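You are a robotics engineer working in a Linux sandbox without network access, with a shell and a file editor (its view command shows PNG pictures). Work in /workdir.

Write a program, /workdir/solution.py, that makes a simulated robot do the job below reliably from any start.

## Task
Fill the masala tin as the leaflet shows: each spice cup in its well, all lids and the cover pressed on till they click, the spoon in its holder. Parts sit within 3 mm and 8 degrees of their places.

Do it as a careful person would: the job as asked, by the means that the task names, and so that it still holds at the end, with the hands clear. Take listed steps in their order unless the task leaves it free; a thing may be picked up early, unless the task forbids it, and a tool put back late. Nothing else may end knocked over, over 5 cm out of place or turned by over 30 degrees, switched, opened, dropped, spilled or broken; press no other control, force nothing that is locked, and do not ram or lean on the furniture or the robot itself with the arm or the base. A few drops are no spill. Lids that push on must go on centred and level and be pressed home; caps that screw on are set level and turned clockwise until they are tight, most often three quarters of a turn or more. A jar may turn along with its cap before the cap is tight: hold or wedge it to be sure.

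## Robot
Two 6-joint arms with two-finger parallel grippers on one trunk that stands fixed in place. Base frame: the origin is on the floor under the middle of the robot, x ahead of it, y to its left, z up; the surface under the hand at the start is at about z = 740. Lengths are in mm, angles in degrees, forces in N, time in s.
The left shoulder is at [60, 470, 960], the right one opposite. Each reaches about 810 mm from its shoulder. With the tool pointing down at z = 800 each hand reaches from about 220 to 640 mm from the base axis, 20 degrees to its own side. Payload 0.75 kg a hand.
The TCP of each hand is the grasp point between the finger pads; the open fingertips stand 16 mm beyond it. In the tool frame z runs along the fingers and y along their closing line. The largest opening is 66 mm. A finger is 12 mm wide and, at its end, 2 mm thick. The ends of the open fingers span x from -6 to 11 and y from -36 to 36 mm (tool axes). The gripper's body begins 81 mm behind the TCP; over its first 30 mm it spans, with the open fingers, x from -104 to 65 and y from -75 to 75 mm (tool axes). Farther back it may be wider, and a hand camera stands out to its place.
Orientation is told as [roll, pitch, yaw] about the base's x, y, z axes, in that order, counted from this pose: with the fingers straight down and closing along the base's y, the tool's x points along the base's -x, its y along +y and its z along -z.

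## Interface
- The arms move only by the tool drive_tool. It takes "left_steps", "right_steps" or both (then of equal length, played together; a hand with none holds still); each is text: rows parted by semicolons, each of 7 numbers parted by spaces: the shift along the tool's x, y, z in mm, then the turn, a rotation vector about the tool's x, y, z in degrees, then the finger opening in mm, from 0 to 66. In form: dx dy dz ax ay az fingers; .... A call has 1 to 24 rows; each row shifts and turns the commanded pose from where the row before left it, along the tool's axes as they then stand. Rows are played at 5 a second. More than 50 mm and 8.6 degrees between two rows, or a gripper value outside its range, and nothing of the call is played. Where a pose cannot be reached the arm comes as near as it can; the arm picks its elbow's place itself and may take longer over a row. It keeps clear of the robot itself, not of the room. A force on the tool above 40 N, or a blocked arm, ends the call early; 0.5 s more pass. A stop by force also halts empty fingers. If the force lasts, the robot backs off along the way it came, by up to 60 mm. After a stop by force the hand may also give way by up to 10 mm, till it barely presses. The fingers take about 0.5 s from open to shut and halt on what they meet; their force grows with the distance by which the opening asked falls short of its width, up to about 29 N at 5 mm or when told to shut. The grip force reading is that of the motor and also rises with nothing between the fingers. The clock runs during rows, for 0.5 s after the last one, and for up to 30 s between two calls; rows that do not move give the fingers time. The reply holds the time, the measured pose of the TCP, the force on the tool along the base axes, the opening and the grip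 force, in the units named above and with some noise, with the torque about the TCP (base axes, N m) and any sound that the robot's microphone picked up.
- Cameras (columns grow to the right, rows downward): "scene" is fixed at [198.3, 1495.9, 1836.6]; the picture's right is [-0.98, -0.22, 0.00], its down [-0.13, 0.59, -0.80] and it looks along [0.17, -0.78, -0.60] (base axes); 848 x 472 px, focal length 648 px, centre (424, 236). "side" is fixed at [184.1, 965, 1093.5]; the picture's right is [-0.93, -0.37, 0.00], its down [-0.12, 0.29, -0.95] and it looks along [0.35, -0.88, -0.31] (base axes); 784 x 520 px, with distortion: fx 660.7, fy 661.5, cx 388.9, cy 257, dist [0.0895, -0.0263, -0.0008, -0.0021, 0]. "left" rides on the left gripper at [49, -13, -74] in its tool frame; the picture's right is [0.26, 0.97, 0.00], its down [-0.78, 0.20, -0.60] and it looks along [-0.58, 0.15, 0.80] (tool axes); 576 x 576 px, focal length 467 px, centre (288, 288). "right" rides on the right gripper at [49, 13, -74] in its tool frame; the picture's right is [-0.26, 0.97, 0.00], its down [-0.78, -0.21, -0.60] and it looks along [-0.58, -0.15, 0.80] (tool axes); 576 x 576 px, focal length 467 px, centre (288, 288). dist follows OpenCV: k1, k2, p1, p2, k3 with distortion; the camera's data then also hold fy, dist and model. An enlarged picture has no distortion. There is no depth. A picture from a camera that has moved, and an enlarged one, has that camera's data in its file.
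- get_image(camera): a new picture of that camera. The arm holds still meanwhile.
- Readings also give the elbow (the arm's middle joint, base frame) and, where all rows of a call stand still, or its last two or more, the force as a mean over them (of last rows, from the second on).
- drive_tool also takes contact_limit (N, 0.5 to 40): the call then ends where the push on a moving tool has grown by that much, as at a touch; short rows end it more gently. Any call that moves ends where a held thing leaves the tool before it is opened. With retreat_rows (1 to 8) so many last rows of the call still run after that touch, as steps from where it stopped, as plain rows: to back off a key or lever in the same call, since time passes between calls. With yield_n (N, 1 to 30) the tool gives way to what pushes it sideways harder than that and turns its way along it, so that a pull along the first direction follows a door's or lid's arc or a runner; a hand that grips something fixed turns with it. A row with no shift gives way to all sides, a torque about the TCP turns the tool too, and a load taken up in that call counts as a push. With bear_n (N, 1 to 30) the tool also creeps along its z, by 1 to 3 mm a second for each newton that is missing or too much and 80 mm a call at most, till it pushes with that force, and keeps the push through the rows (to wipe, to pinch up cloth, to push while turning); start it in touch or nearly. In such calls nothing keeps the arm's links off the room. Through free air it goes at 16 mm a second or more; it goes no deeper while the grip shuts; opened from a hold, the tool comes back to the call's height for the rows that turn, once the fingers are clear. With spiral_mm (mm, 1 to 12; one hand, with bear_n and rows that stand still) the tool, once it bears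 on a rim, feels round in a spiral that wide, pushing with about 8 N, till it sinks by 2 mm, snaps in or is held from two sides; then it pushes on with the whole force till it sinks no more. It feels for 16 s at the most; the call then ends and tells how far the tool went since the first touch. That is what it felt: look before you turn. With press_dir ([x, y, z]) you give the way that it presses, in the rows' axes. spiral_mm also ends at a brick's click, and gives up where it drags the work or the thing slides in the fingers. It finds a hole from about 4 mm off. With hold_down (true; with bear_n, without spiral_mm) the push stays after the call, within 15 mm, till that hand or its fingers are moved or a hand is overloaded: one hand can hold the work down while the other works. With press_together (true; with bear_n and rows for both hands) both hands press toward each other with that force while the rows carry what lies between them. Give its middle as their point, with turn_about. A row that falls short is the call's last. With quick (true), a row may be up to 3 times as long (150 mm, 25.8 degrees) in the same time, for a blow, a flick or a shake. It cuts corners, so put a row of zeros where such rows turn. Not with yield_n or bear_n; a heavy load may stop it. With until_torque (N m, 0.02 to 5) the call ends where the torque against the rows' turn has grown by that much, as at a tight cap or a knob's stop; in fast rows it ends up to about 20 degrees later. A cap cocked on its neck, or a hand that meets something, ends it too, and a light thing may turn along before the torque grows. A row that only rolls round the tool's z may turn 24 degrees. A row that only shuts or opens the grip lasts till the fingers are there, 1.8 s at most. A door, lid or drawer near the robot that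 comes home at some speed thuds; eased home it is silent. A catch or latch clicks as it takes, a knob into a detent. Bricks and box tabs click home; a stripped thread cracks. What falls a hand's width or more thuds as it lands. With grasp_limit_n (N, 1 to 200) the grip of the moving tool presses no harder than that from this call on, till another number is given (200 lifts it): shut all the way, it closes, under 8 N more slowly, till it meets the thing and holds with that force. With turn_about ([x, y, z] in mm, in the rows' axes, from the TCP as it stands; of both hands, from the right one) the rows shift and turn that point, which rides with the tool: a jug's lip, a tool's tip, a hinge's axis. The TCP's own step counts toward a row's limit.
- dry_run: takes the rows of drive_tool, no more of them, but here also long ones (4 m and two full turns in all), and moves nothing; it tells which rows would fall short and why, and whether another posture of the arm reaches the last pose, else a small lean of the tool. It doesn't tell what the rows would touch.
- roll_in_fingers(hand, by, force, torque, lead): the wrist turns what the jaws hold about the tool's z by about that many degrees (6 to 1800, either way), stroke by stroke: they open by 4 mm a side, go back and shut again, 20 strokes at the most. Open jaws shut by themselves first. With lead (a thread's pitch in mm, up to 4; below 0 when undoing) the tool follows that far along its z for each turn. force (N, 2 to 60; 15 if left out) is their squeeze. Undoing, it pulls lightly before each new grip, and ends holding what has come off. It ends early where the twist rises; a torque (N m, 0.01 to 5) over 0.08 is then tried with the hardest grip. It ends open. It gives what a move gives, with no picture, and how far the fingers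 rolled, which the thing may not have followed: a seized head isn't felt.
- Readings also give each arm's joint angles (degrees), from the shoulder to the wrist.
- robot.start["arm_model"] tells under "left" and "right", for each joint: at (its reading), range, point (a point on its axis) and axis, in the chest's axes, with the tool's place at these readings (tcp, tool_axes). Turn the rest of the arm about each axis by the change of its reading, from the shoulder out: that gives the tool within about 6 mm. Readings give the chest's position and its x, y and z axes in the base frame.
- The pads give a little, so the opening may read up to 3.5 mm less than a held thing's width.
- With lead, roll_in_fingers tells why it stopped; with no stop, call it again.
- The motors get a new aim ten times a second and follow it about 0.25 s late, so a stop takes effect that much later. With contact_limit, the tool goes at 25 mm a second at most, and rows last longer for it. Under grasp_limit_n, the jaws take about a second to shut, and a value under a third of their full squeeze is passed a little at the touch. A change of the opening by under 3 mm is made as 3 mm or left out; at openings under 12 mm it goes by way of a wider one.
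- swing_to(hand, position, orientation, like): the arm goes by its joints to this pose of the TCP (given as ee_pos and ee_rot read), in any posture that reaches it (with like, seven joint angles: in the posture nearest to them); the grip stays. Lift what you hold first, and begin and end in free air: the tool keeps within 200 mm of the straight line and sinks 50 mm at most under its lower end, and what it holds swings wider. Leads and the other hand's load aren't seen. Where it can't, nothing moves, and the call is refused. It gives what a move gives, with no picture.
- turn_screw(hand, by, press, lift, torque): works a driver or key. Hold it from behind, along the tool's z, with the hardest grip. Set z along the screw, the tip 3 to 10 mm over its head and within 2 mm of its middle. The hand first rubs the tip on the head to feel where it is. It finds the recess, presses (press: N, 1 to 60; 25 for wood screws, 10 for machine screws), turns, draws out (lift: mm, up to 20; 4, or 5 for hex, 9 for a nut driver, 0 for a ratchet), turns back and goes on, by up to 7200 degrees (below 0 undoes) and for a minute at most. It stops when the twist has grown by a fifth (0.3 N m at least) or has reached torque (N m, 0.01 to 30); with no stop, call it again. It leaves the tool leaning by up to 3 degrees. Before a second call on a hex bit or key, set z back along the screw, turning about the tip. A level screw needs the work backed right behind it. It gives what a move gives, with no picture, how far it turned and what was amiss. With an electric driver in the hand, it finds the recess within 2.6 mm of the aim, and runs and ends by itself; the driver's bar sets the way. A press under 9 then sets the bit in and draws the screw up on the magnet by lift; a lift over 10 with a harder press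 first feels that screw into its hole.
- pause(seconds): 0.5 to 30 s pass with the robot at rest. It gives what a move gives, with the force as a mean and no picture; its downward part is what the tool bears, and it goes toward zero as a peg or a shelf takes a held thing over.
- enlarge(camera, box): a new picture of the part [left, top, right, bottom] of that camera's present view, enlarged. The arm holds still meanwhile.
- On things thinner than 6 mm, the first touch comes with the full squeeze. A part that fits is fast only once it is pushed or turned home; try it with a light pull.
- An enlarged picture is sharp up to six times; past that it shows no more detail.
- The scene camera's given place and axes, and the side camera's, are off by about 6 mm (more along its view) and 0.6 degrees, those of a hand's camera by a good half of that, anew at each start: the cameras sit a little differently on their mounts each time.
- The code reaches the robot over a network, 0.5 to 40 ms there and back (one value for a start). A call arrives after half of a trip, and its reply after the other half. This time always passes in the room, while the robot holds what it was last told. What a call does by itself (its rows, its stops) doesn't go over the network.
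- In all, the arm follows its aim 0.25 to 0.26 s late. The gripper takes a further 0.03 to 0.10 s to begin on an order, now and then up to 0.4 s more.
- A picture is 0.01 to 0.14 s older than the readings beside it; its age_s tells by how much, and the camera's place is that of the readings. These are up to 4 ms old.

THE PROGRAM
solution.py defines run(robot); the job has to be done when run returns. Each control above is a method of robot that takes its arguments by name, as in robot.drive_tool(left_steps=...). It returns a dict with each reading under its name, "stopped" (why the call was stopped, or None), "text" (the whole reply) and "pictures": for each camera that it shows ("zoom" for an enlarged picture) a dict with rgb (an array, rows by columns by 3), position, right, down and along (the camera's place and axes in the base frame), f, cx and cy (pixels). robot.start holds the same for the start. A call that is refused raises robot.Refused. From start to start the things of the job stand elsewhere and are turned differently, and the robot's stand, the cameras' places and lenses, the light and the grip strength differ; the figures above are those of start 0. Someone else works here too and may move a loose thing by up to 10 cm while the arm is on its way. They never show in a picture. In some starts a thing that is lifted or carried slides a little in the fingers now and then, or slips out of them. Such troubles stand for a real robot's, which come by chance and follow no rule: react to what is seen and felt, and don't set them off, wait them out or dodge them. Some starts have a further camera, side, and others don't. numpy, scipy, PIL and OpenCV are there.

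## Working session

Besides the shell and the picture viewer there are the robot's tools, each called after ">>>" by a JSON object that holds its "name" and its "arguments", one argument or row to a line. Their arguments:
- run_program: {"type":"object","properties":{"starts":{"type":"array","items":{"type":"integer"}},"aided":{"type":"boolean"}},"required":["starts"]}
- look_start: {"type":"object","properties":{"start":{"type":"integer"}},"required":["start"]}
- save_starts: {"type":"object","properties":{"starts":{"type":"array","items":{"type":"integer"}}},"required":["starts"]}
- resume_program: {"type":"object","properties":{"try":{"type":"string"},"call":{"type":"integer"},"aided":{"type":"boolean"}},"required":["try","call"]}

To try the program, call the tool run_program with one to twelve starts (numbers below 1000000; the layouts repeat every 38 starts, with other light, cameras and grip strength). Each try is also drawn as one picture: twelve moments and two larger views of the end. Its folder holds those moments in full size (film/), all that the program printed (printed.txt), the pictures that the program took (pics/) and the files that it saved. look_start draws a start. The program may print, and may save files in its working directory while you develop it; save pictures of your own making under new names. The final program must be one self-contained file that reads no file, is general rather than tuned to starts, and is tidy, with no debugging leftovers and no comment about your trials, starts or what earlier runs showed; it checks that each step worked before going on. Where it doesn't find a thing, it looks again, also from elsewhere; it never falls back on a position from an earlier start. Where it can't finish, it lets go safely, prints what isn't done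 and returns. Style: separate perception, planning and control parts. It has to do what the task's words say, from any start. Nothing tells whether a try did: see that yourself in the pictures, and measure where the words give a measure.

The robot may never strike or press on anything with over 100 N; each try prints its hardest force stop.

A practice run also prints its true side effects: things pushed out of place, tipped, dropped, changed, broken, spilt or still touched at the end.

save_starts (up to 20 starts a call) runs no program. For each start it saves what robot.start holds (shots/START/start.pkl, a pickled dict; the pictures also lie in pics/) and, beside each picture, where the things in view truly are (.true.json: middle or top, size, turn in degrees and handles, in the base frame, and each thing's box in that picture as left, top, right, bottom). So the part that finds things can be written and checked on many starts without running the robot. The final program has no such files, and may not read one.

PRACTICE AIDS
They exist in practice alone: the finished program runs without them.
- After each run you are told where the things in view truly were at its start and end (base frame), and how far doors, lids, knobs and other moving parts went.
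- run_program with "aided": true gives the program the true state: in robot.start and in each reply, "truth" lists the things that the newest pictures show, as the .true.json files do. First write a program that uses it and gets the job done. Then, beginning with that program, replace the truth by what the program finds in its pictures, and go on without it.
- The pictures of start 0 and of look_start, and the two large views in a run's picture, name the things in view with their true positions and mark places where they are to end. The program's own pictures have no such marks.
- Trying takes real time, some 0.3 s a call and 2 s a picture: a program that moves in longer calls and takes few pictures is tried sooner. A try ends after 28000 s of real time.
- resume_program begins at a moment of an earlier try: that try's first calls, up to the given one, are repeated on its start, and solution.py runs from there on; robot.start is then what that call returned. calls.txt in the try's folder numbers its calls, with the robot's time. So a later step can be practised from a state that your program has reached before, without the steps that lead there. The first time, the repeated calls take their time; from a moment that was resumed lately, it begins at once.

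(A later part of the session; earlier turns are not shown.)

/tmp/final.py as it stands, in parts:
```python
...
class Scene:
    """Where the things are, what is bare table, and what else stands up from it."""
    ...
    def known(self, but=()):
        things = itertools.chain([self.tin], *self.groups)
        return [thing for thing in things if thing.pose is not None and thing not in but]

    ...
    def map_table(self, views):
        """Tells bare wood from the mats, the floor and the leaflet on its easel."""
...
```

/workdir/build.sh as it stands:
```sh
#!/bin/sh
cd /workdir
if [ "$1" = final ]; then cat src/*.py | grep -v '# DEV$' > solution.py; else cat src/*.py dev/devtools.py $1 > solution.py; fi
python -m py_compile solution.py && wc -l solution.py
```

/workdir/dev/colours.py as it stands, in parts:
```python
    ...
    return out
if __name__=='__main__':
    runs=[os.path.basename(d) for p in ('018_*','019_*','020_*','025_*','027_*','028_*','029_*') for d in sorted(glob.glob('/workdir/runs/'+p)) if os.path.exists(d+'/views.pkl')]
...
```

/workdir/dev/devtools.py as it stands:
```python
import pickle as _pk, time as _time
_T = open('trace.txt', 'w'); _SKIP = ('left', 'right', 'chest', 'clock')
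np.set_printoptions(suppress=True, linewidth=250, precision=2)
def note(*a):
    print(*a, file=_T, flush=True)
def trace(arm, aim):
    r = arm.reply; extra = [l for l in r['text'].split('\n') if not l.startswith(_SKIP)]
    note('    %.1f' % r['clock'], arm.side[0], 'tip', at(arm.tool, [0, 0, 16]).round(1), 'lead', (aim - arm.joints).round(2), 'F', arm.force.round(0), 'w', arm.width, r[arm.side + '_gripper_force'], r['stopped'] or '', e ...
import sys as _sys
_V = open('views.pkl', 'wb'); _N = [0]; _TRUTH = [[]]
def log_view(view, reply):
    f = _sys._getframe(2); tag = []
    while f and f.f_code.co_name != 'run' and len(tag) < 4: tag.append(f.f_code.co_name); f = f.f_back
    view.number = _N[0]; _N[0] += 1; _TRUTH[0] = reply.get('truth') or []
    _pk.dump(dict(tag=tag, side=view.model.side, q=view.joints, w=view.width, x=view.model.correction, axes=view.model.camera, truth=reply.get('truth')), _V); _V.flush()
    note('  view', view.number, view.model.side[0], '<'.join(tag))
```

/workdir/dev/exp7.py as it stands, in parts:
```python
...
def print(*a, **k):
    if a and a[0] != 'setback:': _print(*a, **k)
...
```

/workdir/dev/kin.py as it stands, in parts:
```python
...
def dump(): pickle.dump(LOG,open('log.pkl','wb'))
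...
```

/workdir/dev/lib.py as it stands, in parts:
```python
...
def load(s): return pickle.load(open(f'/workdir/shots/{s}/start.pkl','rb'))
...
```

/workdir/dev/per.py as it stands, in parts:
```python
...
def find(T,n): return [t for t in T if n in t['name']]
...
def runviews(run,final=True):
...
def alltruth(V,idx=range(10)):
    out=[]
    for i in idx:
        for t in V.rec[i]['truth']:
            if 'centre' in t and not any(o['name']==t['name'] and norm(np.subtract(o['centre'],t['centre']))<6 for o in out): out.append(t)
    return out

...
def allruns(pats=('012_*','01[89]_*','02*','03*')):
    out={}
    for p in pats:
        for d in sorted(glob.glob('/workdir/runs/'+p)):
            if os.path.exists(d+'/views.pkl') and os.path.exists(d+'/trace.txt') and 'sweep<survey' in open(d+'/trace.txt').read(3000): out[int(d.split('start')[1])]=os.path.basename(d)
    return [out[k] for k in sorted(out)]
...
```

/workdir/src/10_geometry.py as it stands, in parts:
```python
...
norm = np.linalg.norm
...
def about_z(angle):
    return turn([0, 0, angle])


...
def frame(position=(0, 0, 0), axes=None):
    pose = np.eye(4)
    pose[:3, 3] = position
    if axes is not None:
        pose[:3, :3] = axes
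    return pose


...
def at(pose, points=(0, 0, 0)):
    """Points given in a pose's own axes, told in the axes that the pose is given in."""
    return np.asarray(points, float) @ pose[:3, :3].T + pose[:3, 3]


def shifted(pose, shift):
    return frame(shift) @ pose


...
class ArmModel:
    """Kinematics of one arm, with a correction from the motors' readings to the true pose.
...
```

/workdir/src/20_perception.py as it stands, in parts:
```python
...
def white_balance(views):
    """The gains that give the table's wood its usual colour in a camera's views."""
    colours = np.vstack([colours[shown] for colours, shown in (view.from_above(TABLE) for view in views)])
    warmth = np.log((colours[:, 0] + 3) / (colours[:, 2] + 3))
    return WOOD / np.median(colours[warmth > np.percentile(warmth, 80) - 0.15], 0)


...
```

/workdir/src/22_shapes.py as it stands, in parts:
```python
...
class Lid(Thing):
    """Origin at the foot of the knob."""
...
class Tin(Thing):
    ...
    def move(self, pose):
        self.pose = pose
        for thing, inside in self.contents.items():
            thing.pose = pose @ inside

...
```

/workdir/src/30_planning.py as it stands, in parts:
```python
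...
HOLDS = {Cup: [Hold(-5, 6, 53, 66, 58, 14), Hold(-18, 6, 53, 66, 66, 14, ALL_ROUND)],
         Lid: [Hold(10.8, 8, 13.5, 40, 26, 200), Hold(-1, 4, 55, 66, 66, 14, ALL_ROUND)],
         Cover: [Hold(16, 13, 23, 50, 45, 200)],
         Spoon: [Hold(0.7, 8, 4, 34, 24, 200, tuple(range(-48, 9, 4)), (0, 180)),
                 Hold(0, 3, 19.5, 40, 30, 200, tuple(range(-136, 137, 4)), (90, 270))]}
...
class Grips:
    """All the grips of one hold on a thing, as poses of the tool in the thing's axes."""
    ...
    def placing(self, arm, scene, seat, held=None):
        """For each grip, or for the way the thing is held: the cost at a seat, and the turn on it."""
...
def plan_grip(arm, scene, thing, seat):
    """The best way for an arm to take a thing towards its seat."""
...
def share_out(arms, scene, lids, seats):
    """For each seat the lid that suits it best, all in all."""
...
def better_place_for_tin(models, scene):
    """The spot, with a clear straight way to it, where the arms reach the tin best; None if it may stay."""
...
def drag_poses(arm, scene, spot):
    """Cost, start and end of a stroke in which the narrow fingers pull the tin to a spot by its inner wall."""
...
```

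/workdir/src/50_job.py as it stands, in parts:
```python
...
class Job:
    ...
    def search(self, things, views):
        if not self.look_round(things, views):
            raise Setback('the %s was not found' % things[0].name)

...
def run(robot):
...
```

```bash
cd /workdir/dev && cat > scenes.py <<'EOF'
from per import *
import per
from multiprocessing import Pool
per.note=lambda *a:None
def one(run):
    V=runviews(run); S=[V[i] for i in range(10)]
    g={s:white_balance([v for v in S if v.model.side==s]) for s in ('left','right')}
    for v in S: v.model.camera_gains=g[v.model.side]
    sc=Scene(); ok=[sc.find(gr,S) for gr in [[sc.tin]]+sc.groups]
    T=alltruth(V); yaw=find(T,'round')[0]['yaw']; sc.tin.pose=frame([*at(sc.tin.pose)[:2],740],about_z(yaw))
    sc.map_table(S)
    bad=[(t.name,at(t.pose).round()) for t in sc.known() if not isinstance(t,(Tin,Cover)) and min([norm(np.array(x['centre'][:2])-at(t.pose)[:2]) for x in find(T,t.name.split()[0])]+[99])>8]
    print(run,ok,bad,flush=True)
    return (run,sc) if all(ok) else None
if __name__=='__main__':
    by={}
    for r in sorted(allruns()): by[int(r.split('start')[1])%38]=r
    with Pool(2) as P: R=[r for r in P.map(one,[by[k] for k in sorted(by)],1) if r]
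    pickle.dump(R,open('scenes.pkl','wb')); print(len(R))
EOF
export OMP_NUM_THREADS=1 OPENBLAS_NUM_THREADS=1; time python scenes.py | grep -v "True, True, True, True, True\] \[\]"
cat > feas.py <<'EOF'
from per import *
import per,sys,types
from multiprocessing import Pool
per.note=lambda *a:None
R=pickle.load(open('scenes.pkl','rb'))
REST=np.array([17,-14,104,0,105,0.])
def one(a):
    k,dx,dy=a; run,sc=R[k]; sc=copy.deepcopy(sc)
    d=np.r_[np.rint(([581+dx,230+dy]-at(sc.spoon.pose)[:2])/50)*50,0]
    for t in sc.known(): t.pose=shifted(t.pose,d)
    sc.edge+=d[0]; sc.easel[:,:2]+=d[:2]
    sc.room=cv2.warpAffine(sc.room,np.float32([[1,0,d[1]/2],[0,1,d[0]/2]]),sc.room.shape[::-1],borderMode=cv2.BORDER_REPLICATE)
    arms=[types.SimpleNamespace(model=ArmModel(s),joints=REST,side=s) for s in ('left','right')]; models=[a.model for a in arms]; tin=sc.tin; out=[]; t0=at(tin.pose)[:2].round()
    def drag():
        spot=better_place_for_tin(models,sc)
        if spot is None: return
        c=min(drag_poses(a,sc,spot)[0] for a in arms)
        if c>3: out.append('drag %.1f'%c)
        if np.isfinite(c): tin.move(shifted(tin.pose,spot-at(tin.pose)))
    def inst(t,w=0):
        seat=tin.seat(t,w); p=min((plan_grip(a,sc,t,tin.pose@seat) for a in arms),key=lambda p:p.cost)
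        pl=min(Grips(t,h).placing(a,sc,tin.pose@seat)[0].min() for a in arms for h in HOLDS[type(t)][:2 if isinstance(t,Spoon) else 1])
        if not p.direct or p.cost>6: out.append('%s %.1f%s/%.1f'%(t.name[:5],p.cost,'' if p.direct else '*',pl))
        tin.contents[t]=seat; t.pose=tin.pose@seat
    for w,c in sc.cups.items(): drag(); inst(c,w)
    drag(); lids=share_out(arms,sc,sc.lids,[tin.pose@tin.seat(Lid(),w) for w in range(7)])
    for w in sc.cups: inst(lids[w],w)
    inst(sc.cover); inst(sc.spoon)
    if out: print(k,run[4:],(dx,dy),'own' if not d.any() else '',t0,at(tin.pose)[:2].round(),out,flush=True)
if __name__=='__main__':
    rng=np.random.default_rng(1)
    stands=[(0,0),(0,-50),(0,-100),(0,-150),(0,50),(50,-100),(50,-50),(100,50),(100,-50),(100,0),(50,0),(100,-100)]
    jobs=[(k,*stands[i]) for k in range(len(R)) for i in rng.permutation(len(stands))[:int(sys.argv[1])]]
    with Pool(2) as P: P.map(one,jobs,1)
    print(len(jobs))
EOF
time python feas.py 3
```

```text
< truncated: earlier output is in /tmp/bash_jobs.1000/9b561b490e0e/stdout >
ic cup', array([273., 124., 782.])), ('lid', array([684., 293., 750.]))]
025_start114 [True, True, True, True, True] [('chilli cup', array([509., 428., 780.])), ('lid', array([608., 397., 755.]))]
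025_start118 [True, True, True, True, True] [('cardamom cup', array([525., 360., 779.])), ('rock salt cup', array([449., 503., 782.])), ('chilli cup', array([535., 542., 780.])), ('turmeric cup', array([439., 233., 781.])), ('cumin cup', array([666., 543., 782.])), ('rose petal cup', array([440., 361., 781.])), ('mustard cup', array([524., 275., 782.])), ('lid', array([537., 437., 755.])), ('lid', array([616., 257., 755.])), ('lid', array([669., 359., 755.])), ('lid', array([643., 443., 755.])), ('spoon', array([690., 274., 810.]))]
025_start119 [True, True, True, True, True] [('rock salt cup', array([307., 411., 780.])), ('lid', array([ 294., -293.,  756.])), ('lid', array([ 339., -408.,  758.])), ('lid', array([ 344., -206.,  757.])), ('lid', array([736., 256., 751.])), ('spoon', array([588., 185., 809.]))]
025_start120 [True, True, True, True, True] [('cardamom cup', array([500., 502., 779.])), ('rock salt cup', array([306., 389., 783.])), ('chilli cup', array([319., 504., 775.])), ('turmeric cup', array([310., 213., 778.])), ('cumin cup', array([422., 473., 782.])), ('rose petal cup', array([419., 333., 779.])), ('mustard cup', array([408., 212., 781.])), ('lid', array([ 308., -183.,  756.])), ('lid', array([506., 318., 757.])), ('lid', array([ 314., -406.,  757.])), ('lid', array([503., 171., 752.])), ('lid', array([705., 423., 751.])), ('lid', array([682., 327., 750.])), ('spoon', array([590., 233., 808.]))]
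027_start121 [True, True, True, True, True] [('rock salt cup', array([391., 462., 782.])), ('lid', array([ 310., -210.,  757.])), ('lid', array([ 322., -289.,  759.])), ('lid', array([615., 411., 754.])), ('lid', array([ 330., -406.,  758.])), ('lid', array([707., 300., 751.]))]
025_start122 [True, True, True, True, True] [('cardamom cup', array([429., 291., 782.])), ('chilli cup', array([567., 270., 782.])), ('cumin cup', array([538., 387., 774.])), ('rose petal cup', array([386., 211., 783.])), ('mustard cup', array([468., 142., 783.])), ('lid', array([554., 126., 755.])), ('lid', array([639., 295., 755.])), ('lid', array([639., 209., 755.])), ('lid', array([383., 382., 751.])), ('spoon', array([634., 123., 812.]))]
025_start123 [True, False, True, True, True] []
025_start125 [True, True, True, True, True] [('turmeric cup', array([316.,  70., 783.]))]
027_start127 [True, True, True, True, True] [('cardamom cup', array([463., 493., 780.])), ('rock salt cup', array([341., 398., 781.])), ('chilli cup', array([402., 312., 780.])), ('turmeric cup', array([323., 160., 777.])), ('cumin cup', array([596., 503., 781.])), ('rose petal cup', array([316., 306., 780.])), ('mustard cup', array([424., 227., 782.])), ('lid', array([509., 311., 757.])), ('lid', array([509., 183., 756.])), ('lid', array([629., 288., 754.])), ('lid', array([717., 385., 751.])), ('spoon', array([592., 225., 808.]))]
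027_start128 [True, True, True, True, True] [('lid', array([724., 330., 752.]))]
027_start129 [True, True, True, True, True] [('cardamom cup', array([592., 492., 780.])), ('chilli cup', array([501., 425., 779.])), ('lid', array([504., 311., 756.])), ('lid', array([588., 395., 756.]))]
028_start136 [True, True, True, True, True] [('rock salt cup', array([297., 471., 781.])), ('lid', array([719., 296., 751.]))]
029_start138 [True, True, True, True, True] [('lid', array([ 306., -311.,  756.])), ('lid', array([ 295., -554.,  757.])), ('lid', array([ 314., -407.,  756.]))]
029_start139 [True, True, True, True, True] [('cardamom cup', array([531., 270., 782.])), ('rock salt cup', array([480., 365., 784.])), ('chilli cup', array([599., 360., 783.])), ('turmeric cup', array([412., 149., 784.])), ('cumin cup', array([495., 458., 775.])), ('lid', array([ 447., -234.,  758.])), ('lid', array([602., 189., 755.])), ('lid', array([600., 274., 756.])), ('lid', 
Still running in the background as job /tmp/bash_jobs.1000/9b561b490e0e (pid 9366).
```

```bash
grep -v "^0[0-9][0-9]_start" /tmp/bash_jobs.1000/9b561b490e0e/stdout | cut -c1-230; grep "False" /tmp/bash_jobs.1000/9b561b490e0e/stdout | cut -c1-60; cat /tmp/bash_jobs.1000/9b561b490e0e/stderr
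```

```text
36
0 start114 (100, -50)  [616.  -6.] [450.   8.] ['lid inf/0.2']
0 start114 (100, -100)  [616. -56.] [450. -40.] ['lid inf/0.1']
2 start116 (100, -100)  [597. -61.] [446. -20.] ['lid inf/0.1', 'spoon 9.9/0.2']
2 start116 (0, -150)  [ 497. -111.] [346. -72.] ['spoon 9.7/0.2']
2 start116 (0, -100)  [497. -61.] [346. -20.] ['spoon 8.7/0.2']
3 start117 (0, -150)  [ 514. -101.] [342. -76.] ['lid inf/0.1']
3 start117 (100, -100)  [614. -51.] [442. -24.] ['lid inf/0.1', 'spoon 9.3/0.2']
3 start117 (100, 0)  [614.  49.] [442.  24.] ['lid inf/0.1']
4 start118 (100, -50)  [580. -48.] [450. -12.] ['spoon 9.3/0.2']
4 start118 (50, -100)  [530. -98.] [398. -24.] ['spoon 9.0/0.2']
4 start118 (50, 0)  [530.   2.] [398.  24.] ['spoon 8.5/0.2']
5 start119 (100, -100)  [585. -78.] [454. -20.] ['lid inf/0.1', 'spoon 9.4/1.0']
6 start120 (50, -50)  [507. -35.] [406.  24.] ['spoon 8.6/0.2']
6 start120 (0, -150)  [ 457. -135.] [354. -76.] ['spoon 9.8/0.2']
6 start120 (0, -100)  [457. -85.] [354. -24.] ['spoon 8.8/0.1']
7 start121 (50, -50)  [485.  23.] [402.  24.] ['lid inf/0.1']
7 start121 (100, 0)  [535.  73.] [454.  24.] ['lid inf/0.3']
7 start121 (100, -50)  [535.  23.] [454.  24.] ['lid inf/0.3']
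9 start124 (100, 50)  [619.  61.] [446.  24.] ['lid inf/0.1', 'lid inf/0.2']
9 start124 (100, 0)  [619.  11.] [446.  24.] ['lid inf/0.1', 'lid inf/0.2']
11 start126 (100, 50)  [574.  77.] [446.  56.] ['lid inf/0.1']
12 start127 (50, -50)  [529. -44.] [406. -32.] ['spoon 9.3/0.2']
12 start127 (0, -150)  [ 479. -144.] [354. -76.] ['rock  7.6/0.2', 'spoon 10.0/0.2']
12 start127 (100, 0)  [579.   6.] [454.  20.] ['lid inf/0.1', 'spoon 9.0/0.2']
13 start128 (50, -50)  [542.  -5.] [390.  24.] ['lid inf/0.1', 'spoon 8.5/0.2']
14 start129 (50, -100)  [ 560. -120.] [398. -24.] ['lid inf/0.1']
14 start129 (100, -50)  [610. -70.] [450.  24.] ['lid inf/0.1']
15 start54 (50, -100)  [582. -85.] [402. -40.] ['lid inf/0.1', 'spoon 9.2/0.1']
15 start54 (50, -50)  [582. -35.] [398.   8.] ['lid inf/0.1', 'spoon 8.7/0.2']
15 start54 (0, -100)  [532. -85.] [350. -40.] ['spoon 8.9/0.1']
16 start55 (0, -50)  [463. -19.] [350.  24.] ['spoon 8.3/0.1']
16 start55 (50, 0)  [513.  31.] [398.  24.] ['spoon 8.5/0.2']
17 start132 (50, -100)  [539. -64.] [398. -52.] ['lid inf/0.1', 'spoon 9.8/0.2']
17 start132 (50, 0)  [539.  36.] [398.  24.] ['spoon 8.5/0.2']
17 start132 (100, -100)  [589. -64.] [450. -52.] ['lid inf/0.1', 'spoon 11.8/0.2']
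21 start136 (0, -150)  [ 430. -145.] [ 342. -112.] ['lid inf/0.1']
21 start136 (100, -100)  [530. -95.] [442. -64.] ['lid inf/0.1']
22 start137 (100, -100)  [ 579. -106.] [446. -32.] ['lid inf/0.1']
22 start137 (100, -50)  [579. -56.] [446. -24.] ['lid inf/0.1']
24 start139 (100, -50) own [599. -48.] [450. -44.] ['spoon 8.4/0.2']
26 start141 (100, 0)  [567.  52.] [446.  24.] ['lid inf/0.1', 'spoon 9.0/0.2']
26 start141 (100, 50)  [567. 102.] [446.  36.] ['lid inf/0.1', 'spoon 8.8/0.2']
27 start142 (100, -50)  [582. -21.] [442. -20.] ['spoon 8.9/0.2']
28 start143 (100, 50)  [566.  61.] [446.  24.] ['lid inf/0.1']
29 start144 (100, 0)  [635.  13.] [446.  24.] ['spoon 8.9/0.2']
29 start144 (100, -100)  [635. -87.] [446. -20.] ['lid inf/0.1', 'spoon 9.3/0.2']
29 start144 (100, 50)  [635.  63.] [446.  32.] ['spoon 8.9/0.2']
30 start145 (50, -100)  [570. -66.] [394. -40.] ['lid inf/0.1', 'spoon 9.5/0.2']
30 start145 (50, 0)  [570.  34.] [390.  24.] ['lid inf/0.1']
31 start146 (100, -100)  [577. -73.] [450. -40.] ['lid inf/0.1', 'spoon 9.1/0.2']
32 start147 (100, 0)  [601.  22.] [442.  24.] ['spoon 8.9/0.2']
025_start123 [True, False, True, True, True] []

real	11m56.509s
user	22m42.266s
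sys	0m4.915s
```

```bash
cd /workdir/dev && grep "find .* cup" ../runs/025_start123/trace.txt | head -8; python - <<'EOF'
import glob,pickle,json,re,collections,os
import numpy as np
R={}
def add(s,T):
    d=lambda t:min(np.hypot(t['centre'][0]-60,t['centre'][1]-y) for y in (470,-470))
    g=lambda n:max([d(t) for t in T if t['name'].endswith(n)]+[0])
    R[s%38]=np.maximum(R.get(s%38,0),[g('lid'),g('cup'),g('spoon'),g('tin')])
for d in sorted(glob.glob('/workdir/runs/*/views.pkl')):
    s=int(re.search(r'start(\d+)',d)[1])
    try: v=pickle.load(open(d,'rb'))
    except Exception: continue
    if v.get('truth') and 'survey' in v.get('tag',[]): add(s,v['truth'])
for d in glob.glob('/workdir/shots/*/pics/*scene.true.json'):
    s=int(d.split('/')[3]); T=json.load(open(d)); T=T if isinstance(T,list) else T.get('things') or list(T.values())[0]
    add(s,[t for t in T if 'centre' in t])
A=np.array([R[k] for k in sorted(R)]).round()
for j in range(4): print(np.sort(A[:,j])[::-1][:20])
EOF
cd /workdir && ./build.sh
```

```text
  find cardamom cup 2 [366. 308. 779.]
  find rock salt cup 0 {}
  find chilli cup 2 [482. 491. 775.]
  find turmeric cup 1 [299. 160. 783.]
  find cumin cup 1 [397. 494. 782.]
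  find rose petal cup 1 [304. 482. 778.]
  find mustard cup 5 [416. 230. 782.]
  find cardamom cup 4 [366. 312. 780.]
[709. 698. 695. 695. 692. 690. 689. 689. 687. 684. 681. 680. 678. 677.
 675. 674. 668. 668. 668. 661.]
[652. 603. 582. 577. 574. 538. 537. 536. 534. 531. 528. 526. 526. 525.
 525. 521. 507. 507. 505. 501.]
[685. 665. 651. 649. 649. 640. 622. 622. 622. 622. 622. 622. 596. 596.
 596. 596. 574. 574. 574. 574.]
[678. 666. 663. 663. 662. 650. 650. 649. 649. 640. 639. 635. 626. 626.
 624. 624. 624. 622. 617. 617.]
1881 solution.py
```

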